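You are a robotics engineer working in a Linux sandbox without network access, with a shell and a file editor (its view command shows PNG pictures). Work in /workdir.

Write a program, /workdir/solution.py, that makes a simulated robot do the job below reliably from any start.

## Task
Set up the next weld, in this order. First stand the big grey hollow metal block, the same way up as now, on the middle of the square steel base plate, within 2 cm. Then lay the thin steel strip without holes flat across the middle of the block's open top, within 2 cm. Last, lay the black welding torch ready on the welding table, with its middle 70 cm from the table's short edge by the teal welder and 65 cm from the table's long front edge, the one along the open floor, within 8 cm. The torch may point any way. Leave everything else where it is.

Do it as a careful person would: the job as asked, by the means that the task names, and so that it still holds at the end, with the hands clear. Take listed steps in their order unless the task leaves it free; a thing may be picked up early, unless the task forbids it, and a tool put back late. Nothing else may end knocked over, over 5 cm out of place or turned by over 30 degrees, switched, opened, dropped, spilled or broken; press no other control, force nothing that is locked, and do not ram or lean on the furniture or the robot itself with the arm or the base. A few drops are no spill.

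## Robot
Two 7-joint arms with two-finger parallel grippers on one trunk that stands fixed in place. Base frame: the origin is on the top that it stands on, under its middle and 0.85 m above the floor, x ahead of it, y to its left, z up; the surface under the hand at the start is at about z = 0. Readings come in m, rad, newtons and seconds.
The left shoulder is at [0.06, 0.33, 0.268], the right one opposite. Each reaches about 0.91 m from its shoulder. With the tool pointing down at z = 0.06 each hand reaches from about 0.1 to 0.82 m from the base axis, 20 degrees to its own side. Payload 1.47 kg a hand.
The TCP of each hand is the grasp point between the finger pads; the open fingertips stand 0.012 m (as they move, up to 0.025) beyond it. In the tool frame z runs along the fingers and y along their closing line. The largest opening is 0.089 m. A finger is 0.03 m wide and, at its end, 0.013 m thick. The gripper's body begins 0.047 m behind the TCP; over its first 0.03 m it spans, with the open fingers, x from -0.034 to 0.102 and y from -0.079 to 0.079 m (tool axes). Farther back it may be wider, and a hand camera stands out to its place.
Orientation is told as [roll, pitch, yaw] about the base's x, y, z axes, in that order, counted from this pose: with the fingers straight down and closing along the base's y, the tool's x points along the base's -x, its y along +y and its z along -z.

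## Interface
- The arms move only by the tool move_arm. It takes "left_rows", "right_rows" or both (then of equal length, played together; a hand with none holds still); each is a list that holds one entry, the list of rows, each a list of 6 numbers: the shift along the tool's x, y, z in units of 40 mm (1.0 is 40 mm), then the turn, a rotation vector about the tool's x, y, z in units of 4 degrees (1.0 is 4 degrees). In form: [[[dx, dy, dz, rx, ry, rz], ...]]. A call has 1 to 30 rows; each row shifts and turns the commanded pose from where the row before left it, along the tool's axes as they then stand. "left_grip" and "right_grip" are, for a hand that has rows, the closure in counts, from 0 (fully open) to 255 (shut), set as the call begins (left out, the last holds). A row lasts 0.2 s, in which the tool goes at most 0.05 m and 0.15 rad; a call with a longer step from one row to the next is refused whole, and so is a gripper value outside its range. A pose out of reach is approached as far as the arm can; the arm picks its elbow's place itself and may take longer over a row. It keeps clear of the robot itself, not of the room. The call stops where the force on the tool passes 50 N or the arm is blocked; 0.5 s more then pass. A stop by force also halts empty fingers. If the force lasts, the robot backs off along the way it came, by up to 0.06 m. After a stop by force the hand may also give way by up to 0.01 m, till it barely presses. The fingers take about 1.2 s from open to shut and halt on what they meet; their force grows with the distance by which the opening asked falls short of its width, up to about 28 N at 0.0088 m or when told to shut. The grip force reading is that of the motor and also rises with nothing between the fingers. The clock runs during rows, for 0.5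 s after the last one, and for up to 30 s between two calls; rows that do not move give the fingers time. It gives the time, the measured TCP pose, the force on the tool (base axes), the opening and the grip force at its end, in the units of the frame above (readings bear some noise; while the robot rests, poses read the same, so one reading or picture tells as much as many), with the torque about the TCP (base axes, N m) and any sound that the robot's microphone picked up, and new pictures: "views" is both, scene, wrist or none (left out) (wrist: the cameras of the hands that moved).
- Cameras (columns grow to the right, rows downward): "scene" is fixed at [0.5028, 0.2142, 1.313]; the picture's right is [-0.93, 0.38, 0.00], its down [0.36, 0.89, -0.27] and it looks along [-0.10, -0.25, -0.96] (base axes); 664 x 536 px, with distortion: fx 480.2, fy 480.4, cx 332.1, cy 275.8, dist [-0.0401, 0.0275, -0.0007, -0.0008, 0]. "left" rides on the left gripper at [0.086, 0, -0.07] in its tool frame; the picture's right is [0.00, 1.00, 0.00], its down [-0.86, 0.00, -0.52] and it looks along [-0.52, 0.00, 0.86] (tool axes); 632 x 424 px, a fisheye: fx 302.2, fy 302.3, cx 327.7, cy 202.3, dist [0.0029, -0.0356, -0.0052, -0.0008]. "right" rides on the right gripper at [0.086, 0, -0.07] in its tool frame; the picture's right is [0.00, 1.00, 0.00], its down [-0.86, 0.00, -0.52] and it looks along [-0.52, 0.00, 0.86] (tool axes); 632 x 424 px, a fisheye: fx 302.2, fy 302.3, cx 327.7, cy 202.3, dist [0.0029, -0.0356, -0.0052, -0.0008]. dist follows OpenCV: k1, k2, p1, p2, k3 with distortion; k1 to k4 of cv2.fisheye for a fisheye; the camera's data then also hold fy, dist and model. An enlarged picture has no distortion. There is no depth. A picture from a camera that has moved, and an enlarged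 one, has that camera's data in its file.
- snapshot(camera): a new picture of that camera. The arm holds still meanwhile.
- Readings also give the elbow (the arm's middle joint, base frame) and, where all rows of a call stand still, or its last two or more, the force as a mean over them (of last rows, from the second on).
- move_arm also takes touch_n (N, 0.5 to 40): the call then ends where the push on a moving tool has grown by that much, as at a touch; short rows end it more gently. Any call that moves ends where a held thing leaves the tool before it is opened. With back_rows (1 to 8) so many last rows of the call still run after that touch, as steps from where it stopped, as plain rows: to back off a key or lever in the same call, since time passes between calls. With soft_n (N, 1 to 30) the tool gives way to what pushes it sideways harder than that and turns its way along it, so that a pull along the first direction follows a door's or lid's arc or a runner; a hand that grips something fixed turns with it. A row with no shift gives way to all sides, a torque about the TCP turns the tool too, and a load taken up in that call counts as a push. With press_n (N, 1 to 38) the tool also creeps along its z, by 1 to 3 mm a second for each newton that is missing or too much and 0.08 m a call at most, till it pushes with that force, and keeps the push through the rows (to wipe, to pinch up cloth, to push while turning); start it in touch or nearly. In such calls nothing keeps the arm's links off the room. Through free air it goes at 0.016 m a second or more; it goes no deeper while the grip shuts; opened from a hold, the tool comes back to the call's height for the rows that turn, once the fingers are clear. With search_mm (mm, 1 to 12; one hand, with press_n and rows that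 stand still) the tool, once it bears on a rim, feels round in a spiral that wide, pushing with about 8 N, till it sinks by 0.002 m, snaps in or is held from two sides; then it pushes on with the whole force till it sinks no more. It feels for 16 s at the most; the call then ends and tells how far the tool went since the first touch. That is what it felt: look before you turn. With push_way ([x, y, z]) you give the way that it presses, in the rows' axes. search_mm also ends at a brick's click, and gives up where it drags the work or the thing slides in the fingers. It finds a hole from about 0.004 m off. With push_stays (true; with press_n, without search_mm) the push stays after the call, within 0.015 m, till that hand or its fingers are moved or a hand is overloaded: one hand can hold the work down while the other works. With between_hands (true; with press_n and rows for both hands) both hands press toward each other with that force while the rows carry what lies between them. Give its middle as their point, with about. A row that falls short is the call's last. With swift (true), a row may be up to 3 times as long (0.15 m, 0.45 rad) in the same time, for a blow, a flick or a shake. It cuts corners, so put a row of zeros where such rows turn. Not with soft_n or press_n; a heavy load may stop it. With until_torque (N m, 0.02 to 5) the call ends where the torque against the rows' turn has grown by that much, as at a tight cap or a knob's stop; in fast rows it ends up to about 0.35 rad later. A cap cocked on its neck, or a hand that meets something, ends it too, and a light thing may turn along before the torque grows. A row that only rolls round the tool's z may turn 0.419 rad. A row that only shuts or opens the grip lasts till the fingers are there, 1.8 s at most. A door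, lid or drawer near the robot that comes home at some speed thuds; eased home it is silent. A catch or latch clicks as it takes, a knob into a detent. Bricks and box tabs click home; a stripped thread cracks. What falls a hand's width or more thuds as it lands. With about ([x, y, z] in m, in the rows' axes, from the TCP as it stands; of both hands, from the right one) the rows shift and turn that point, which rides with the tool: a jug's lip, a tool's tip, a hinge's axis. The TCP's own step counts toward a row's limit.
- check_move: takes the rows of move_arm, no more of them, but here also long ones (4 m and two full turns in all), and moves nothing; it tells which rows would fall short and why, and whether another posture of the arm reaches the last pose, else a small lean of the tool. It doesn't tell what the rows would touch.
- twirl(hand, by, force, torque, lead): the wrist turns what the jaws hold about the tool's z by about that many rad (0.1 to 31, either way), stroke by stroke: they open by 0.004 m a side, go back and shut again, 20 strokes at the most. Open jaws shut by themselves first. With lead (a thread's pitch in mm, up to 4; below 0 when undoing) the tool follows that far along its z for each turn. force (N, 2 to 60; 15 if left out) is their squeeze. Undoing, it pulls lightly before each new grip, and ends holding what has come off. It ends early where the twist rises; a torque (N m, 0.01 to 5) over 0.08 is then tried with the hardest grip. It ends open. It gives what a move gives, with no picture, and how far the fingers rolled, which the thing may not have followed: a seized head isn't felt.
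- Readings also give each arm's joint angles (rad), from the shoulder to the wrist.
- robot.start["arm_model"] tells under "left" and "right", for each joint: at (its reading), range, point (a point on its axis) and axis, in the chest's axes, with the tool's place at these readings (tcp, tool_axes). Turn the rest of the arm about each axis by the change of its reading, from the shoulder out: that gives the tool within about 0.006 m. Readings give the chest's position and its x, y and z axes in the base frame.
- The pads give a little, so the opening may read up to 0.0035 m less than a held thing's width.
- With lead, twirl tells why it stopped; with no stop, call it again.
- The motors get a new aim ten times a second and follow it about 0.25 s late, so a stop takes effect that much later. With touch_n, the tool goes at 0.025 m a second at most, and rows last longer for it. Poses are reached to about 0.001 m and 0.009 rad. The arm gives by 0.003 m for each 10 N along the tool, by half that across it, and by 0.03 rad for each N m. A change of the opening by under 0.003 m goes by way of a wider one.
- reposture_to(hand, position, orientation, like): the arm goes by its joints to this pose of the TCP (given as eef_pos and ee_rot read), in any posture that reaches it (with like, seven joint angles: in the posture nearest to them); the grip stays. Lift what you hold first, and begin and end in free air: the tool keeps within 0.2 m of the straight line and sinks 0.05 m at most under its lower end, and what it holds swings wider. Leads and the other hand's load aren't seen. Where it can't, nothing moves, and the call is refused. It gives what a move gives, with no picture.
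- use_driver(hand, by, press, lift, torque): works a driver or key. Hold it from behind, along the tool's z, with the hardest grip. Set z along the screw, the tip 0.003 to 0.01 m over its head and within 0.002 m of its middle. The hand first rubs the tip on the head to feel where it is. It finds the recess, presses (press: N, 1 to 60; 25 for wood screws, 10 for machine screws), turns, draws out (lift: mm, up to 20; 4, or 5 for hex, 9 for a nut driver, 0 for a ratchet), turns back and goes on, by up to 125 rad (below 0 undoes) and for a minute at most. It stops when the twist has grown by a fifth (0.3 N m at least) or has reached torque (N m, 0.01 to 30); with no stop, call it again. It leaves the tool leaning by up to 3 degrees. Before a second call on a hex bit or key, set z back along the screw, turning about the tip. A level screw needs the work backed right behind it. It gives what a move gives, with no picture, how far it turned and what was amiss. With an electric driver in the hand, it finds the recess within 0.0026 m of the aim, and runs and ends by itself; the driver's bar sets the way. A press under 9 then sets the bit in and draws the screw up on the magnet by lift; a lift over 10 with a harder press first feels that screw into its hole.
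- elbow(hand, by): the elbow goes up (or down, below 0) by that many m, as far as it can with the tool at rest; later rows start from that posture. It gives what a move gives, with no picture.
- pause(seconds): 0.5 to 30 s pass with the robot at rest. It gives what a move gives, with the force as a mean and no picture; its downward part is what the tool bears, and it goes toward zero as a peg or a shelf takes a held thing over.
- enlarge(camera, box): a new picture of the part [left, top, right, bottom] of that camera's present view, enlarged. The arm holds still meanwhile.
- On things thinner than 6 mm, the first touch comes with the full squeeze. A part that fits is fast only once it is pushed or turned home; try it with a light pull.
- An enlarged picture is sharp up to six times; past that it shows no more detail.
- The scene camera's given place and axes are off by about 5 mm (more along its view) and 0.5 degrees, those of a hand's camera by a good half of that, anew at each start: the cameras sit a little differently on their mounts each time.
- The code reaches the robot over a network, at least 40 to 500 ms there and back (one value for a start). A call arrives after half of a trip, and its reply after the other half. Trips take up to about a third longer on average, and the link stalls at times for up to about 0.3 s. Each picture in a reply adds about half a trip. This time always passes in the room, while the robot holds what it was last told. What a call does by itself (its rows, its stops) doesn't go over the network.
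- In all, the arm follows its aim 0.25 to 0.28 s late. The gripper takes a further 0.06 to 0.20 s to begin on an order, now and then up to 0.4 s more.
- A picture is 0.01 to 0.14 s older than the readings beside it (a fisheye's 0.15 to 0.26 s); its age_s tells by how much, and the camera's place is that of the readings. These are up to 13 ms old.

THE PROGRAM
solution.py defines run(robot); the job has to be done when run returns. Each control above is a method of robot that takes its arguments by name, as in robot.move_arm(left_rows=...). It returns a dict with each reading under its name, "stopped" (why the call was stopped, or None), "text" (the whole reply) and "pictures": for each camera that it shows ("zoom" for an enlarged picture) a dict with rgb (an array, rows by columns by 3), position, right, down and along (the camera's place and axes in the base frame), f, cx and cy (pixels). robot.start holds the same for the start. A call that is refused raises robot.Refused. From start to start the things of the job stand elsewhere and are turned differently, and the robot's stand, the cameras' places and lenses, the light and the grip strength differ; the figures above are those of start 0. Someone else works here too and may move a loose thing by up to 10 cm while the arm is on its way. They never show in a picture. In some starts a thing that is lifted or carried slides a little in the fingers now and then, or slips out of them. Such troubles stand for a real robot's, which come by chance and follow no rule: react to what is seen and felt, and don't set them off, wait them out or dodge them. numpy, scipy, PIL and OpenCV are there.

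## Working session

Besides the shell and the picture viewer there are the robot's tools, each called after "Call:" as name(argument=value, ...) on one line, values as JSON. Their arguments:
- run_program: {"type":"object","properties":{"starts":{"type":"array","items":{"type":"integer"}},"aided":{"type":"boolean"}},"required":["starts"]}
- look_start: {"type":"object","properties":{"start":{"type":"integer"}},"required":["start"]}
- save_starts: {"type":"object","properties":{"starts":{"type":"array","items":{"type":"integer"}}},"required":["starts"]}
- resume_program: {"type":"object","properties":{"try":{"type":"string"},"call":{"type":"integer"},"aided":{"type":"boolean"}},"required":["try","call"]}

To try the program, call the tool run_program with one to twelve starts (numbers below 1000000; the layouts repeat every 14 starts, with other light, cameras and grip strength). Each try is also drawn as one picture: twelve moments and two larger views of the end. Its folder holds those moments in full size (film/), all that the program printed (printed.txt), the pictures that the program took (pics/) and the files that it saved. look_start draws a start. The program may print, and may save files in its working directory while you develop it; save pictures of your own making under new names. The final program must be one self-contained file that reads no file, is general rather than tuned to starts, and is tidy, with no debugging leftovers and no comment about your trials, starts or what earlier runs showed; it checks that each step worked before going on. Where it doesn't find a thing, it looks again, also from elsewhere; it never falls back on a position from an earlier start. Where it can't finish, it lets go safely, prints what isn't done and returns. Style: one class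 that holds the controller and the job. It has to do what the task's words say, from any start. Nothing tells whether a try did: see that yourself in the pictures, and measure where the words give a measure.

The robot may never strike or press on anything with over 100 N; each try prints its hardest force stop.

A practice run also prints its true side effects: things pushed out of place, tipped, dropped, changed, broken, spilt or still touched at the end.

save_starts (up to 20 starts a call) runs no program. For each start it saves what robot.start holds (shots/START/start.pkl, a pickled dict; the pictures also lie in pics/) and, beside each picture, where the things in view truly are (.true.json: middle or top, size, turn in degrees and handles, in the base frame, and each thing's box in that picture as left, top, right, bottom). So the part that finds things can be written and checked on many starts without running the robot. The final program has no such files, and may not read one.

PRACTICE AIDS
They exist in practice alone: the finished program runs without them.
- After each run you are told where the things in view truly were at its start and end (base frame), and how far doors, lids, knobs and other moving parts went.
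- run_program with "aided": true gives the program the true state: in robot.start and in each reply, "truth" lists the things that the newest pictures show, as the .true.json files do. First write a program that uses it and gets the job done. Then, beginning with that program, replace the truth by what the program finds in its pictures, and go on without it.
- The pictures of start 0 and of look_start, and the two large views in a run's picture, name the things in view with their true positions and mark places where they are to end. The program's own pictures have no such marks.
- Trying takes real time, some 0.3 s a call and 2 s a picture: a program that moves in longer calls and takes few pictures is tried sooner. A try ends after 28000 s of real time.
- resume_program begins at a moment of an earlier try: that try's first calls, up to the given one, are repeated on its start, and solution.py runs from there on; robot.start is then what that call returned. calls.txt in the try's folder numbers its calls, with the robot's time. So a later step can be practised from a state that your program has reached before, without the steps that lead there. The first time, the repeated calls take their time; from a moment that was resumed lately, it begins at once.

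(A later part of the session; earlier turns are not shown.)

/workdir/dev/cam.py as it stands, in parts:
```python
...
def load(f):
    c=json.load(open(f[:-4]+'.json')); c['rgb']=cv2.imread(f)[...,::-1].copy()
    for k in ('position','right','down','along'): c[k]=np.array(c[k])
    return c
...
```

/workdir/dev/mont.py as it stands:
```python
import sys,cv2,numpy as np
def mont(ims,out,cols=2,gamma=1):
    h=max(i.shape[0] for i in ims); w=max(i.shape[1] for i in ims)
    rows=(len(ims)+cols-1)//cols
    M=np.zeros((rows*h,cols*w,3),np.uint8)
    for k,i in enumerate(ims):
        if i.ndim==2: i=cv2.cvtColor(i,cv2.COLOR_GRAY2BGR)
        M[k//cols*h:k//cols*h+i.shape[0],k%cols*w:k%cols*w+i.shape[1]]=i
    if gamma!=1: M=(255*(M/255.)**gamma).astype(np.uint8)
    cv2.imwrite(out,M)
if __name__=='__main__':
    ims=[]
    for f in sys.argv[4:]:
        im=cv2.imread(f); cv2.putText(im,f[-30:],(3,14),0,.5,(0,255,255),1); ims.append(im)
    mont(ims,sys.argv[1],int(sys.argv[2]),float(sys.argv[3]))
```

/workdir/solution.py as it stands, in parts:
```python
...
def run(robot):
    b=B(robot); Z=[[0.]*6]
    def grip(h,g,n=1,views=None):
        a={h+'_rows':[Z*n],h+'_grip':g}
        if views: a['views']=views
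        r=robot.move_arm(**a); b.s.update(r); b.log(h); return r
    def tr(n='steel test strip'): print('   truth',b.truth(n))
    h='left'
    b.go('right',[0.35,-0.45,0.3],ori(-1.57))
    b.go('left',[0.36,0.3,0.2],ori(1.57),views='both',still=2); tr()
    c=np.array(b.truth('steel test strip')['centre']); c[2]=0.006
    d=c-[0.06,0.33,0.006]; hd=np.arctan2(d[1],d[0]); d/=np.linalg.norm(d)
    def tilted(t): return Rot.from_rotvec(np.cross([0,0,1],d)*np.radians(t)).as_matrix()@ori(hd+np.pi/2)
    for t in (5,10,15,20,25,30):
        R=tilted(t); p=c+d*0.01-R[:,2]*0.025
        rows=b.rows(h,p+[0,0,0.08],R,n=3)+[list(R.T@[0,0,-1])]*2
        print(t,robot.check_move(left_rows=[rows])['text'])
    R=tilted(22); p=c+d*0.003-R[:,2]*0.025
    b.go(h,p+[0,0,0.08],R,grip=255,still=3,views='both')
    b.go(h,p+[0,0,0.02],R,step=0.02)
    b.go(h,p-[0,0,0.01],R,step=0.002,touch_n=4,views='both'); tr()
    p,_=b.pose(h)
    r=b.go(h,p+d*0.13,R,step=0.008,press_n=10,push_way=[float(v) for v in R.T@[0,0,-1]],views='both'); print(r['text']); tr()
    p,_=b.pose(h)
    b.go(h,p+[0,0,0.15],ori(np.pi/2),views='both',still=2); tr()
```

Call:
run_program(starts=[10,4,11], aided=true)

```text
start 10: the program crashed; ended at 8 s after 3 calls; force stops 0; side effects: none; picture: runs/006_start10/film.png
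truly, at the start (base frame, m): hollow metal block middle [0.37, 0.08, 0.048], turned -90.0 degrees; base plate top top [0.544, 0.342, 0.008], turned -90.0 degrees; steel test strip middle [0.199, 0.331, 0.003], turned -90.0 degrees; welding torch middle [0.499, -0.283, 0.027], turned -30.0 degrees; welding table tool side top [0.52, -0.34, 0.0], turned -90.0 degrees; gas nozzle middle [0.463, -0.078, 0.027], turned -30.0 degrees; steel base plate middle [0.544, 0.342, 0.004], turned -90.0 degrees; torch trigger middle [0.389, -0.385, 0.053], slid to -0.0 (shut 0.0, open 0.003); knurled fixture pin middle [0.5, 0.45, 0.009], turned -19.0 degrees; knurled fixture pin middle [0.65, 0.3, 0.009], turned 55.0 degrees; flat fixture stop middle [0.65, 0.328, 0.006], turned -90.0 degrees; flat fixture stop middle [0.5, 0.478, 0.006], turned -90.0 degrees; knurled fixture pin middle [0.65, 0.35, 0.009], turned -16.0 degrees; knurled fixture pin middle [0.5, 0.5, 0.009], turned -90.0 degrees; knurled fixture pin middle [0.6, 0.45, 0.009], turned 18.0 degrees; anti-spatter spray bottle trigger middle [0.835, -0.261, 0.18], turned to -0.0 degrees (shut 0.0, open 20.0)
truly, at the end (base frame, m): hollow metal block middle [0.37, 0.08, 0.048], turned -90.0 degrees; base plate top top [0.544, 0.342, 0.008], turned -90.0 degrees; steel test strip middle [0.199, 0.331, 0.003], turned -90.0 degrees; welding torch middle [0.499, -0.283, 0.027], turned -30.0 degrees; welding table tool side top [0.52, -0.34, 0.0], turned -90.0 degrees; torch trigger middle [0.389, -0.385, 0.053], slid to -0.0 (shut 0.0, open 0.003); steel base plate middle [0.544, 0.342, 0.004], turned -90.0 degrees; knurled fixture pin middle [0.5, 0.45, 0.009], turned -19.0 degrees; flat fixture stop middle [0.5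, 0.478, 0.006], turned -90.0 degrees; knurled fixture pin middle [0.5, 0.5, 0.009], turned -90.0 degrees; knurled fixture pin middle [0.6, 0.45, 0.009], turned 18.0 degrees; knurled fixture pin middle [0.65, 0.3, 0.009], turned 55.0 degrees; knurled fixture pin middle [0.65, 0.35, 0.009], turned -16.0 degrees; flat fixture stop middle [0.65, 0.328, 0.006], turned -90.0 degrees; flat fixture stop middle [0.6, 0.478, 0.006], turned -90.0 degrees; knurled fixture pin middle [0.6, 0.5, 0.009], turned -53.0 degrees
truly, parts that move: torch trigger slides from 0 (shut) to 3 (open) mm: -0 at the start, -0 to -0 on the way, -0 at the end; anti-spatter spray bottle trigger turns from 0 (shut) to 20 (open) degrees: -0 at the start, -0 to -0 on the way, -0 at the end
t=3.5 right want [ 0.35 -0.45  0.3 ] at [0.3495, -0.4513, 0.3002] [0.003, 0.005, -1.574] F [0.0, -0.8, 0.8] T [0.04, -0.03, 0.01] w 0.0888 0.0 q [-0.084, -0.59, -0.243, 2.349, -0.133, 1.368, -1.827] None
t=7.3 left want [0.36 0.3  0.2 ] at [0.3608, 0.3007, 0.1996] [0.004, 0.002, 1.571] F [-1.0, -0.3, 1.0] T [0.04, 0.0, -0.01] w 0.0891 0.1 q [0.71, -0.658, -0.553, 2.62, -0.36, 1.133, -1.155] None
   truth {'name': 'steel test strip', 'centre': [0.199, 0.331, 0.003], 'size': [0.12, 0.05, 0.006], 'yaw': -90.0, 'tilt': 0, 'foot_top_z': [0.0, 0.006]}
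Traceback (most recent call last):
  File "solution.py", line 53, in run
    print(t,robot.check_move(left_rows=[rows])['text'])
            ~~~~~~~~~~~~~~~~^^^^^^^^^^^^^^^^^^
Refused: a row must be a list of 6 entries

start 4: the program crashed; ended at 9 s after 3 calls; force stops 0; side effects: none; picture: runs/006_start4/film.png
truly, at the start (base frame, m): hollow metal block middle [0.37, 0.08, 0.048], turned -90.0 degrees; base plate top top [0.544, 0.342, 0.008], turned -90.0 degrees; steel test strip middle [0.206, 0.219, 0.003], turned -90.0 degrees; welding torch middle [0.499, -0.283, 0.027], turned -30.0 degrees; welding table tool side top [0.52, -0.34, 0.0], turned -90.0 degrees; gas nozzle middle [0.463, -0.078, 0.027], turned -30.0 degrees; torch trigger middle [0.389, -0.385, 0.053], slid to -0.0 (shut 0.0, open 0.003); steel base plate middle [0.544, 0.342, 0.004], turned -90.0 degrees; knurled fixture pin middle [0.5, 0.45, 0.009], turned -19.0 degrees; knurled fixture pin middle [0.65, 0.3, 0.009], turned 55.0 degrees; flat fixture stop middle [0.65, 0.327, 0.006], turned -90.0 degrees; knurled fixture pin middle [0.65, 0.35, 0.009], turned -16.0 degrees; flat fixture stop middle [0.5, 0.477, 0.006], turned -90.0 degrees; knurled fixture pin middle [0.5, 0.5, 0.009], turned -90.0 degrees; knurled fixture pin middle [0.6, 0.45, 0.009], turned 18.0 degrees
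truly, at the end (base frame, m): hollow metal block middle [0.37, 0.08, 0.048], turned -90.0 degrees; base plate top top [0.544, 0.342, 0.008], turned -90.0 degrees; steel test strip middle [0.206, 0.219, 0.003], turned -90.0 degrees; welding torch middle [0.499, -0.283, 0.027], turned -30.0 degrees; welding table tool side top [0.52, -0.34, 0.0], turned -90.0 degrees; torch trigger middle [0.389, -0.385, 0.053], slid to -0.0 (shut 0.0, open 0.003); steel base plate middle [0.544, 0.342, 0.004], turned -90.0 degrees; knurled fixture pin middle [0.5, 0.45, 0.009], turned -19.0 degrees; flat fixture stop middle [0.5, 0.477, 0.006], turned -90.0 degrees; knurled fixture pin middle [0.5, 0.5, 0.009], turned -90.0 degrees; knurled fixture pin middle [0.6, 0.45, 0.009], turned 18.0 degrees; knurled fixture pin middle [0.65, 0.3, 0.009], turned 55.0 degrees; knurled fixture pin middle [0.65, 0.35, 0.009], turned -16.0 degrees; flat fixture stop middle [0.65, 0.327, 0.006], turned -90.0 degrees; flat fixture stop middle [0.6, 0.477, 0.006], turned -90.0 degrees; knurled fixture pin middle [0.6, 0.5, 0.009], turned -53.0 degrees
truly, parts that move: torch trigger slides from 0 (shut) to 3 (open) mm: -0 at the start, -0 to -0 on the way, -0 at the end
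t=3.8 right want [ 0.35 -0.45  0.3 ] at [0.3504, -0.4508, 0.3003] [0.002, -0.002, -1.574] F [0.9, -0.1, -0.1] T [0.01, 0.02, 0.0] w 0.0887 0.1 q [0.408, -0.716, -0.583, 2.332, -0.374, 1.443, -1.573] None
t=7.9 left want [0.36 0.3  0.2 ] at [0.3593, 0.3015, 0.2004] [0.001, -0.002, 1.571] F [-0.3, 0.2, -0.6] T [0.01, 0.02, -0.04] w 0.0884 0.0 q [0.239, -0.569, -0.131, 2.635, -0.082, 1.075, -1.403] None
   truth {'name': 'steel test strip', 'centre': [0.206, 0.219, 0.003], 'size': [0.12, 0.05, 0.006], 'yaw': -90.0, 'tilt': 0, 'foot_top_z': [0.0, 0.006]}
Traceback (most recent call last):
  File "solution.py", line 53, in run
    print(t,robot.check_move(left_rows=[rows])['text'])
            ~~~~~~~~~~~~~~~~^^^^^^^^^^^^^^^^^^
Refused: a row must be a list of 6 entries

start 11: the program crashed; ended at 9 s after 3 calls; force stops 0; side effects: none; picture: runs/006_start11/film.png
truly, at the start (base frame, m): hollow metal block middle [0.37, 0.08, 0.048], turned -90.0 degrees; base plate top top [0.544, 0.342, 0.008], turned -90.0 degrees; steel test strip middle [0.224, 0.355, 0.003], turned -90.0 degrees; welding torch middle [0.499, -0.283, 0.027], turned -30.0 degrees; welding table tool side top [0.52, -0.34, 0.0], turned -90.0 degrees; gas nozzle middle [0.463, -0.078, 0.027], turned -30.0 degrees; steel base plate middle [0.544, 0.342, 0.004], turned -90.0 degrees; knurled fixture pin middle [0.5, 0.45, 0.009], turned -19.0 degrees; flat fixture stop middle [0.5, 0.478, 0.006], turned -90.0 degrees; knurled fixture pin middle [0.65, 0.3, 0.009], turned 55.0 degrees; torch trigger middle [0.389, -0.385, 0.053], slid to -0.0 (shut 0.0, open 0.003); knurled fixture pin middle [0.5, 0.5, 0.009], turned -90.0 degrees; flat fixture stop middle [0.65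, 0.328, 0.006], turned -90.0 degrees; knurled fixture pin middle [0.65, 0.35, 0.009], turned -16.0 degrees; knurled fixture pin middle [0.6, 0.45, 0.009], turned 18.0 degrees; flat fixture stop middle [0.6, 0.478, 0.006], turned -90.0 degrees
truly, at the end (base frame, m): hollow metal block middle [0.37, 0.08, 0.048], turned -90.0 degrees; base plate top top [0.544, 0.342, 0.008], turned -90.0 degrees; steel test strip middle [0.224, 0.355, 0.003], turned -90.0 degrees; welding torch middle [0.499, -0.283, 0.027], turned -30.0 degrees; welding table tool side top [0.52, -0.34, 0.0], turned -90.0 degrees; torch trigger middle [0.389, -0.385, 0.053], slid to -0.0 (shut 0.0, open 0.003); steel base plate middle [0.544, 0.342, 0.004], turned -90.0 degrees; knurled fixture pin middle [0.5, 0.45, 0.009], turned -19.0 degrees; flat fixture stop middle [0.5, 0.478, 0.006], turned -90.0 degrees; knurled fixture pin middle [0.5, 0.5, 0.009], turned -90.0 degrees; knurled fixture pin middle [0.6, 0.45, 0.009], turned 18.0 degrees; knurled fixture pin middle [0.65, 0.3, 0.009], turned 55.0 degrees; knurled fixture pin middle [0.65, 0.35, 0.009], turned -16.0 degrees; flat fixture stop middle [0.65, 0.328, 0.006], turned -90.0 degrees; flat fixture stop middle [0.6, 0.478, 0.006], turned -90.0 degrees; knurled fixture pin middle [0.6, 0.5, 0.009], turned -53.0 degrees
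truly, parts that move: torch trigger slides from 0 (shut) to 3 (open) mm: -0 at the start, -0 to -0 on the way, -0 at the end
t=3.6 right want [ 0.35 -0.45  0.3 ] at [0.3488, -0.4504, 0.3002] [0.002, 0.0, -1.573] F [-0.2, 0.1, -0.4] T [-0.02, -0.01, 0.0] w 0.089 0.1 q [0.194, -0.649, -0.442, 2.346, -0.265, 1.401, -1.689] None
t=7.6 left want [0.36 0.3  0.2 ] at [0.3596, 0.2993, 0.1994] [0.003, 0.0, 1.569] F [-1.1, 0.4, 0.8] T [-0.01, 0.01, -0.02] w 0.0887 0.2 q [0.752, -0.672, -0.583, 2.62, -0.386, 1.143, -1.127] None
   truth {'name': 'steel test strip', 'centre': [0.224, 0.355, 0.003], 'size': [0.12, 0.05, 0.006], 'yaw': -90.0, 'tilt': 0, 'foot_top_z': [0.0, 0.006]}
Traceback (most recent call last):
  File "solution.py", line 53, in run
    print(t,robot.check_move(left_rows=[rows])['text'])
            ~~~~~~~~~~~~~~~~^^^^^^^^^^^^^^^^^^
Refused: a row must be a list of 6 entries
```

```bash
cd /workdir; for r in runs/00[678]*; do echo $r; grep -vE "^(left_|right_|chest|t:)" $r/printed.txt | cut -c1-380; done
```

```text
runs/006_start10
t=3.5 right want [ 0.35 -0.45  0.3 ] at [0.3495, -0.4513, 0.3002] [0.003, 0.005, -1.574] F [0.0, -0.8, 0.8] T [0.04, -0.03, 0.01] w 0.0888 0.0 q [-0.084, -0.59, -0.243, 2.349, -0.133, 1.368, -1.827] None
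t=7.3 left want [0.36 0.3  0.2 ] at [0.3608, 0.3007, 0.1996] [0.004, 0.002, 1.571] F [-1.0, -0.3, 1.0] T [0.04, 0.0, -0.01] w 0.0891 0.1 q [0.71, -0.658, -0.553, 2.62, -0.36, 1.133, -1.155] None
   truth {'name': 'steel test strip', 'centre': [0.199, 0.331, 0.003], 'size': [0.12, 0.05, 0.006], 'yaw': -90.0, 'tilt': 0, 'foot_top_z': [0.0, 0.006]}
Traceback (most recent call last):
  File "solution.py", line 53, in run
    print(t,robot.check_move(left_rows=[rows])['text'])
            ~~~~~~~~~~~~~~~~^^^^^^^^^^^^^^^^^^
Refused: a row must be a list of 6 entries
runs/006_start11
t=3.6 right want [ 0.35 -0.45  0.3 ] at [0.3488, -0.4504, 0.3002] [0.002, 0.0, -1.573] F [-0.2, 0.1, -0.4] T [-0.02, -0.01, 0.0] w 0.089 0.1 q [0.194, -0.649, -0.442, 2.346, -0.265, 1.401, -1.689] None
t=7.6 left want [0.36 0.3  0.2 ] at [0.3596, 0.2993, 0.1994] [0.003, 0.0, 1.569] F [-1.1, 0.4, 0.8] T [-0.01, 0.01, -0.02] w 0.0887 0.2 q [0.752, -0.672, -0.583, 2.62, -0.386, 1.143, -1.127] None
   truth {'name': 'steel test strip', 'centre': [0.224, 0.355, 0.003], 'size': [0.12, 0.05, 0.006], 'yaw': -90.0, 'tilt': 0, 'foot_top_z': [0.0, 0.006]}
Traceback (most recent call last):
  File "solution.py", line 53, in run
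    print(t,robot.check_move(left_rows=[rows])['text'])
            ~~~~~~~~~~~~~~~~^^^^^^^^^^^^^^^^^^
Refused: a row must be a list of 6 entries
runs/006_start4
t=3.8 right want [ 0.35 -0.45  0.3 ] at [0.3504, -0.4508, 0.3003] [0.002, -0.002, -1.574] F [0.9, -0.1, -0.1] T [0.01, 0.02, 0.0] w 0.0887 0.1 q [0.408, -0.716, -0.583, 2.332, -0.374, 1.443, -1.573] None
t=7.9 left want [0.36 0.3  0.2 ] at [0.3593, 0.3015, 0.2004] [0.001, -0.002, 1.571] F [-0.3, 0.2, -0.6] T [0.01, 0.02, -0.04] w 0.0884 0.0 q [0.239, -0.569, -0.131, 2.635, -0.082, 1.075, -1.403] None
   truth {'name': 'steel test strip', 'centre': [0.206, 0.219, 0.003], 'size': [0.12, 0.05, 0.006], 'yaw': -90.0, 'tilt': 0, 'foot_top_z': [0.0, 0.006]}
Traceback (most recent call last):
  File "solution.py", line 53, in run
    print(t,robot.check_move(left_rows=[rows])['text'])
            ~~~~~~~~~~~~~~~~^^^^^^^^^^^^^^^^^^
Refused: a row must be a list of 6 entries
```

```bash
cd /workdir; sed -i 's/+\[list(R.T@\[0,0,-1\])\]\*2/+[[float(v) for v in R.T@[0,0,-1]]+[0,0,0]]*2/' solution.py; grep -n "0,0,-1" solution.py
```

```text
52:        rows=b.rows(h,p+[0,0,0.08],R,n=3)+[[float(v) for v in R.T@[0,0,-1]]+[0,0,0]]*2
59:    r=b.go(h,p+d*0.13,R,step=0.008,press_n=10,push_way=[float(v) for v in R.T@[0,0,-1]],views='both'); print(r['text']); tr()
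```

Call:
run_program(starts=[10], aided=true)

```text
start 10: the program ran to its end; ended at 21 s after 13 calls; force stops 0; side effects: none; picture: runs/007_start10/film.png
truly, at the start (base frame, m): hollow metal block middle [0.37, 0.08, 0.048], turned -90.0 degrees; base plate top top [0.544, 0.342, 0.008], turned -90.0 degrees; steel test strip middle [0.199, 0.331, 0.003], turned -90.0 degrees; welding torch middle [0.499, -0.283, 0.027], turned -30.0 degrees; welding table tool side top [0.52, -0.34, 0.0], turned -90.0 degrees; gas nozzle middle [0.463, -0.078, 0.027], turned -30.0 degrees; steel base plate middle [0.544, 0.342, 0.004], turned -90.0 degrees; torch trigger middle [0.389, -0.385, 0.053], slid to -0.0 (shut 0.0, open 0.003); knurled fixture pin middle [0.5, 0.45, 0.009], turned -19.0 degrees; knurled fixture pin middle [0.65, 0.3, 0.009], turned 55.0 degrees; flat fixture stop middle [0.65, 0.328, 0.006], turned -90.0 degrees; flat fixture stop middle [0.5, 0.478, 0.006], turned -90.0 degrees; knurled fixture pin middle [0.65, 0.35, 0.009], turned -16.0 degrees; knurled fixture pin middle [0.5, 0.5, 0.009], turned -90.0 degrees; knurled fixture pin middle [0.6, 0.45, 0.009], turned 18.0 degrees; anti-spatter spray bottle trigger middle [0.835, -0.261, 0.18], turned to -0.0 degrees (shut 0.0, open 20.0)
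truly, at the end (base frame, m): hollow metal block middle [0.37, 0.08, 0.048], turned -90.0 degrees; base plate top top [0.544, 0.342, 0.008], turned -90.0 degrees; steel test strip middle [0.307, 0.393, 0.003], turned -79.0 degrees; welding torch middle [0.499, -0.283, 0.027], turned -30.0 degrees; welding table tool side top [0.52, -0.34, 0.0], turned -90.0 degrees; knurled fixture pin middle [0.5, 0.45, 0.009], turned -19.0 degrees; torch trigger middle [0.389, -0.385, 0.053], slid to -0.0 (shut 0.0, open 0.003); steel base plate middle [0.544, 0.342, 0.004], turned -90.0 degrees; flat fixture stop middle [0.5, 0.478, 0.006], turned -90.0 degrees; knurled fixture pin middle [0.5, 0.5, 0.009], turned -90.0 degrees; knurled fixture pin middle [0.6, 0.45, 0.009], turned 18.0 degrees; flat fixture stop middle [0.6, 0.478, 0.006], turned -90.0 degrees; knurled fixture pin middle [0.6, 0.5, 0.009], turned -53.0 degrees; knurled fixture pin middle [0.65, 0.35, 0.009], turned -16.0 degrees; knurled fixture pin middle [0.65, 0.3, 0.009], turned 55.0 degrees; flat fixture stop middle [0.65, 0.328, 0.006], turned -90.0 degrees
truly, parts that move: torch trigger slides from 0 (shut) to 3 (open) mm: -0 at the start, -0 to -0 on the way, -0 at the end; anti-spatter spray bottle trigger turns from 0 (shut) to 20 (open) degrees: -0 at the start, -0 to -0 on the way, -0 at the end
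y row is in reach
30 every row is in reach
t=10.5 left want [0.2114 0.3311 0.1092] at [0.2111, 0.3305, 0.1093] [0.377, 0.002, 1.578] F [1.0, 0.1, -0.5] T [0.01, -0.02, -0.01] w 0.0001 17.9 q [0.576, -0.789, -0.634, 2.929, -0.375, 1.314, -1.211] None
t=12.1 left want [0.2114 0.3311 0.0492] at [0.2108, 0.3314, 0.048] [0.389, 0.001, 1.578] F [0.4, 0.6, 0.9] T [-0.02, 0.0, -0.01] w 0.0001 17.8 q [0.623, -0.527, -0.766, 2.993, -0.419, 1.004, -1.255] None
t=14.8 left want [0.2114 0.3311 0.0192] at [0.2116, 0.3317, 0.0315] [0.388, 0.002, 1.578] F [0.2, 0.1, 0.6] T [-0.01, -0.04, 0.01] w 0.0001 17.9 q [0.653, -0.435, -0.803, 3.004, -0.412, 0.901, -1.274] stopped in row 11 (left hand): the force on the tool changed by as much as was asked; the commanded pose now lies on the row's line, as far along as the tool got
   truth {'name': 'steel test strip', 'centre': [0.188, 0.397, 0.003], 'size': [0.12, 0.05, 0.006], 'yaw': -90.0, 'tilt': 0, 'foot_top_z': [0.0, 0.006]}
t=19.0 left want [0.3416 0.3326 0.0315] at [0.3419, 0.3323, 0.0312] [0.389, -0.007, 1.581] F [-3.5, -0.9, 10.6] T [0.06, 0.11, 0.1] w 0.0001 17.8 q [0.867, 0.133, -0.859, 2.571, 0.124, 0.878, -1.665] None
t: 19.0
left_eef_pos: [0.3419, 0.3323, 0.0312]
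left_ee_rot: [0.389, -0.007, 1.581]
left_contact_force: [-3.5, -0.9, 10.6]
left_torque: [0.06, 0.11, 0.1]
left_gripper_width: 0.0001
left_grasp_force: 17.8
left_joint angles: [0.867, 0.133, -0.859, 2.571, 0.124, 0.878, -1.665]
left_elbow: [0.1347, 0.3008, 0.5518]
right_eef_pos: [0.3491, -0.4507, 0.3004]
right_ee_rot: [0.002, 0.002, -1.571]
right_contact_force: [0.1, -0.1, 0.4]
right_torque: [-0.03, -0.01, 0.02]
right_gripper_width: 0.0888
right_grasp_force: 0.2
right_joint angles: [-0.082, -0.592, -0.241, 2.351, -0.134, 1.37, -1.827]
right_elbow: [-0.0621, -0.3315, 0.5364]
left joints allow a turn about the tool's z of: [1.396, -5.411]
chest position: [-0.0002, -0.0002, 0.2682]
chest axes: [[1.0, 0.0, 0.0001], [0.0, 1.0, 0.0001], [-0.0001, -0.0001, 1.0]]
   truth {'name': 'steel test strip', 'centre': [0.307, 0.393, 0.003], 'size': [0.12, 0.05, 0.006], 'yaw': -79.0, 'tilt': 0, 'foot_top_z': [0.0, 0.006]}
t=21.0 left want [0.3419 0.3323 0.1812] at [0.3405, 0.3335, 0.1794] [-0.009, 0.005, 1.567] F [-0.7, 0.1, 0.2] T [0.01, -0.04, 0.02] w 0.0001 17.3 q [0.627, -0.759, -0.599, 2.723, -0.442, 1.114, -1.204] None
   truth {'name': 'steel test strip', 'centre': [0.307, 0.393, 0.003], 'size': [0.12, 0.05, 0.006], 'yaw': -79.0, 'tilt': 0, 'foot_top_z': [0.0, 0.006]}
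```

```bash
cd /workdir; for r in runs/007*; do echo $r; grep -vE "^(left_|right_|chest|t:)" $r/printed.txt | cut -c1-380; done
```

```text
runs/007_start10
t=3.6 right want [ 0.35 -0.45  0.3 ] at [0.3491, -0.4511, 0.3008] [0.003, 0.002, -1.573] F [0.2, -0.6, 0.7] T [0.02, -0.01, 0.01] w 0.0888 0.0 q [-0.084, -0.592, -0.243, 2.349, -0.134, 1.37, -1.827] None
t=7.4 left want [0.36 0.3  0.2 ] at [0.3604, 0.3003, 0.1997] [0.002, -0.002, 1.571] F [-1.0, -0.3, 1.0] T [0.04, 0.0, -0.01] w 0.0891 0.1 q [0.709, -0.658, -0.548, 2.621, -0.361, 1.131, -1.152] None
   truth {'name': 'steel test strip', 'centre': [0.199, 0.331, 0.003], 'size': [0.12, 0.05, 0.006], 'yaw': -90.0, 'tilt': 0, 'foot_top_z': [0.0, 0.006]}
5 left hand would fall short: row 5 (row 5: the arm would meet the robot's body; short by 0.03 m and 0.0 rad; no clear posture reaches the last pose from here; it does with the tool turned by [-0.192, 0.192, 0.017] rad about the base axes)
10 left hand would fall short: row 5 (row 5: the arm would meet the robot's body; short by 0.004 m and 0.0 rad; no clear posture reaches the last pose from here; it does with the tool turned by [-0.192, 0.192, 0.035] rad about the base axes)
15 every row is in reach
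20 every row is in reach
25 every row is in reach
30 every row is in reach
t=10.5 left want [0.2114 0.3311 0.1092] at [0.2111, 0.3305, 0.1093] [0.377, 0.002, 1.578] F [1.0, 0.1, -0.5] T [0.01, -0.02, -0.01] w 0.0001 17.9 q [0.576, -0.789, -0.634, 2.929, -0.375, 1.314, -1.211] None
t=12.1 left want [0.2114 0.3311 0.0492] at [0.2108, 0.3314, 0.048] [0.389, 0.001, 1.578] F [0.4, 0.6, 0.9] T [-0.02, 0.0, -0.01] w 0.0001 17.8 q [0.623, -0.527, -0.766, 2.993, -0.419, 1.004, -1.255] None
t=14.8 left want [0.2114 0.3311 0.0192] at [0.2116, 0.3317, 0.0315] [0.388, 0.002, 1.578] F [0.2, 0.1, 0.6] T [-0.01, -0.04, 0.01] w 0.0001 17.9 q [0.653, -0.435, -0.803, 3.004, -0.412, 0.901, -1.274] stopped in row 11 (left hand): the force on the tool changed by as much as was asked; the commanded pose now lies on the row's line, as far along as the tool got
   truth {'name': 'steel test strip', 'centre': [0.188, 0.397, 0.003], 'size': [0.12, 0.05, 0.006], 'yaw': -90.0, 'tilt': 0, 'foot_top_z': [0.0, 0.006]}
t=19.0 left want [0.3416 0.3326 0.0315] at [0.3419, 0.3323, 0.0312] [0.389, -0.007, 1.581] F [-3.5, -0.9, 10.6] T [0.06, 0.11, 0.1] w 0.0001 17.8 q [0.867, 0.133, -0.859, 2.571, 0.124, 0.878, -1.665] None
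left joints allow a turn about the tool's z of: [1.396, -5.411]
   truth {'name': 'steel test strip', 'centre': [0.307, 0.393, 0.003], 'size': [0.12, 0.05, 0.006], 'yaw': -79.0, 'tilt': 0, 'foot_top_z': [0.0, 0.006]}
t=21.0 left want [0.3419 0.3323 0.1812] at [0.3405, 0.3335, 0.1794] [-0.009, 0.005, 1.567] F [-0.7, 0.1, 0.2] T [0.01, -0.04, 0.02] w 0.0001 17.3 q [0.627, -0.759, -0.599, 2.723, -0.442, 1.114, -1.204] None
   truth {'name': 'steel test strip', 'centre': [0.307, 0.393, 0.003], 'size': [0.12, 0.05, 0.006], 'yaw': -79.0, 'tilt': 0, 'foot_top_z': [0.0, 0.006]}
```

Call:
save_starts(starts=[100,101,102,103,104,105,106,107,108,109,110,111,112,113,114,115,116,117,118,119])

```text
shots/100: start.pkl, pics/000_scene.true.json, pics/000_right.true.json, pics/000_left.true.json
shots/101: start.pkl, pics/000_scene.true.json, pics/000_right.true.json, pics/000_left.true.json
shots/102: start.pkl, pics/000_scene.true.json, pics/000_right.true.json, pics/000_left.true.json
shots/103: start.pkl, pics/000_scene.true.json, pics/000_right.true.json, pics/000_left.true.json
shots/104: start.pkl, pics/000_scene.true.json, pics/000_right.true.json, pics/000_left.true.json
shots/105: start.pkl, pics/000_scene.true.json, pics/000_right.true.json, pics/000_left.true.json
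shots/106: start.pkl, pics/000_scene.true.json, pics/000_right.true.json, pics/000_left.true.json
shots/107: start.pkl, pics/000_scene.true.json, pics/000_right.true.json, pics/000_left.true.json
shots/108: start.pkl, pics/000_scene.true.json, pics/000_right.true.json, pics/000_left.true.json
shots/109: start.pkl, pics/000_scene.true.json, pics/000_right.true.json, pics/000_left.true.json
shots/110: start.pkl, pics/000_scene.true.json, pics/000_right.true.json, pics/000_left.true.json
shots/111: start.pkl, pics/000_scene.true.json, pics/000_right.true.json, pics/000_left.true.json
shots/112: start.pkl, pics/000_scene.true.json, pics/000_right.true.json, pics/000_left.true.json
shots/113: start.pkl, pics/000_scene.true.json, pics/000_right.true.json, pics/000_left.true.json
shots/114: start.pkl, pics/000_scene.true.json, pics/000_right.true.json, pics/000_left.true.json
shots/115: start.pkl, pics/000_scene.true.json, pics/000_right.true.json, pics/000_left.true.json
shots/116: start.pkl, pics/000_scene.true.json, pics/000_right.true.json, pics/000_left.true.json
shots/117: start.pkl, pics/000_scene.true.json, pics/000_right.true.json, pics/000_left.true.json
shots/118: start.pkl, pics/000_scene.true.json, pics/000_right.true.json, pics/000_left.true.json
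shots/119: start.pkl, pics/000_scene.true.json, pics/000_right.true.json, pics/000_left.true.json
```

```bash
cd /workdir/dev; python - <<'E'
import cv2,glob,pickle,json,numpy as np
from mont import mont
ims=[]
for s in list(range(14))+list(range(100,116)):
    im=cv2.imread(f'../shots/{s}/pics/000_{"right" if s%2 else "left"}.png'); im=cv2.resize(im,None,fx=.5,fy=.5,interpolation=cv2.INTER_AREA)
    cv2.putText(im,str(s),(3,14),0,.5,(0,255,255),1); ims.append(im)
mont(ims,'../v/m.png',5)
for s in range(100,120):
    d=pickle.load(open(f'../shots/{s}/start.pkl','rb'))
    T={t['name']:t for t in json.load(open(f'../shots/{s}/pics/000_scene.true.json'))['things']}
    p=d['pictures']
    print(s,s%14,[(T[n]['centre'][:2],T[n]['yaw']) for n in ('hollow metal block','steel test strip','welding torch') if n in T],p['scene']['position'],p['scene']['f'],p['left']['f'],p['left']['cx'],p['right']['dist'])
E
cd ..; ls runs/007*/pics; P=runs/007_start10/pics; python dev/mont.py v/m2.png 2 0.8 $P/00[29]_left.png $P/01?_left.png
```

```text
100 2 [([0.42, 0.03], -90.0), ([0.215, 0.105], -90.0), ([0.549, -0.333], -30.0)] [ 0.3705 -0.042   1.369 ] 428.9 302.2 327.7 [ 0.0029 -0.0356 -0.0052 -0.0008]
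101 3 [([0.37, 0.08], -90.0), ([0.26, 0.078], -90.0), ([0.499, -0.283], -30.0)] [ 0.5523 -0.1488  1.3476] 520.3 302.2 327.7 [ 0.0029 -0.0356 -0.0052 -0.0008]
102 4 [([0.37, 0.08], -90.0), ([0.206, 0.219], -90.0), ([0.499, -0.283], -30.0)] [0.4766 0.123  1.3368] 413.6 302.2 327.7 [ 0.0029 -0.0356 -0.0052 -0.0008]
103 5 [([0.37, 0.03], -90.0), ([0.175, 0.139], -90.0), ([0.499, -0.333], -30.0)] [ 0.5901 -0.1369  1.363 ] 492.6 302.2 327.7 [ 0.0029 -0.0356 -0.0052 -0.0008]
104 6 [([0.37, 0.13], -90.0), ([0.288, 0.371], -90.0), ([0.499, -0.233], -30.0)] [0.5331 0.0207 1.3341] 420.9 302.2 327.7 [ 0.0029 -0.0356 -0.0052 -0.0008]
105 7 [([0.42, 0.13], -90.0), ([0.323, 0.451], -90.0), ([0.549, -0.233], -30.0)] [ 0.4793 -0.1644  1.4182] 456.2 302.2 327.7 [ 0.0029 -0.0356 -0.0052 -0.0008]
106 8 [([0.37, 0.03], -90.0), ([0.178, 0.027], -90.0), ([0.499, -0.333], -30.0)] [0.2711 0.0189 1.3499] 360.6 302.2 327.7 [ 0.0029 -0.0356 -0.0052 -0.0008]
107 9 [([0.37, 0.13], -90.0), ([0.2, 0.084], -90.0), ([0.499, -0.233], -30.0)] [ 0.6325 -0.1563  1.3494] 373.1 302.2 327.7 [ 0.0029 -0.0356 -0.0052 -0.0008]
108 10 [([0.37, 0.08], -90.0), ([0.199, 0.331], -90.0), ([0.499, -0.283], -30.0)] [0.575  0.0168 1.3492] 441.6 302.2 327.7 [ 0.0029 -0.0356 -0.0052 -0.0008]
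109 11 [([0.37, 0.08], -90.0), ([0.224, 0.355], -90.0), ([0.499, -0.283], -30.0)] [ 0.4532 -0.041   1.3589] 478.2 302.2 327.7 [ 0.0029 -0.0356 -0.0052 -0.0008]
110 12 [([0.37, 0.08], -90.0), ([0.259, 0.272], -90.0), ([0.499, -0.283], -30.0)] [ 0.6756 -0.1176  1.3298] 535.2 302.2 327.7 [ 0.0029 -0.0356 -0.0052 -0.0008]
111 13 [([0.37, 0.08], -90.0), ([0.256, 0.252], -90.0), ([0.499, -0.283], -30.0)] [ 0.6132 -0.0481  1.3374] 485.9 302.2 327.7 [ 0.0029 -0.0356 -0.0052 -0.0008]
112 0 [([0.42, 0.03], -90.0), ([0.203, 0.144], -90.0), ([0.549, -0.333], -30.0)] [ 0.4565 -0.0613  1.3781] 370.8 302.2 327.7 [ 0.0029 -0.0356 -0.0052 -0.0008]
113 1 [([0.37, 0.08], -90.0), ([0.29, 0.35], -90.0), ([0.499, -0.283], -30.0)] [ 0.4672 -0.2338  1.339 ] 445.1 302.2 327.7 [ 0.0029 -0.0356 -0.0052 -0.0008]
114 2 [([0.42, 0.03], -90.0), ([0.215, 0.105], -90.0), ([0.549, -0.333], -30.0)] [ 0.5248 -0.0951  1.3752] 443.6 302.2 327.7 [ 0.0029 -0.0356 -0.0052 -0.0008]
115 3 [([0.37, 0.08], -90.0), ([0.26, 0.078], -90.0), ([0.499, -0.283], -30.0)] [ 0.6418 -0.2791  1.3284] 339.5 302.2 327.7 [ 0.0029 -0.0356 -0.0052 -0.0008]
116 4 [([0.37, 0.08], -90.0), ([0.206, 0.219], -90.0), ([0.499, -0.283], -30.0)] [0.3359 0.0575 1.3479] 368.5 302.2 327.7 [ 0.0029 -0.0356 -0.0052 -0.0008]
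117 5 [([0.37, 0.03], -90.0), ([0.175, 0.139], -90.0), ([0.499, -0.333], -30.0)] [ 0.7223 -0.1897  1.3365] 466.0 302.2 327.7 [ 0.0029 -0.0356 -0.0052 -0.0008]
118 6 [([0.37, 0.13], -90.0), ([0.288, 0.371], -90.0), ([0.499, -0.233], -30.0)] [ 0.7568 -0.1078  1.3051] 475.2 302.2 327.7 [ 0.0029 -0.0356 -0.0052 -0.0008]
119 7 [([0.42, 0.13], -90.0), ([0.323, 0.451], -90.0), ([0.549, -0.233], -30.0)] [ 0.4424 -0.1569  1.3599] 526.8 302.2 327.7 [ 0.0029 -0.0356 -0.0052 -0.0008]
000_left.json
000_left.png
000_right.json
000_right.png
000_scene.json
000_scene.png
002_left.json
002_left.png
002_scene.json
002_scene.png
009_left.json
009_left.png
009_scene.json
009_scene.png
011_left.json
011_left.png
011_scene.json
011_scene.png
012_left.json
012_left.png
012_scene.json
012_scene.png
013_left.json
013_left.png
013_scene.json
013_scene.png
```

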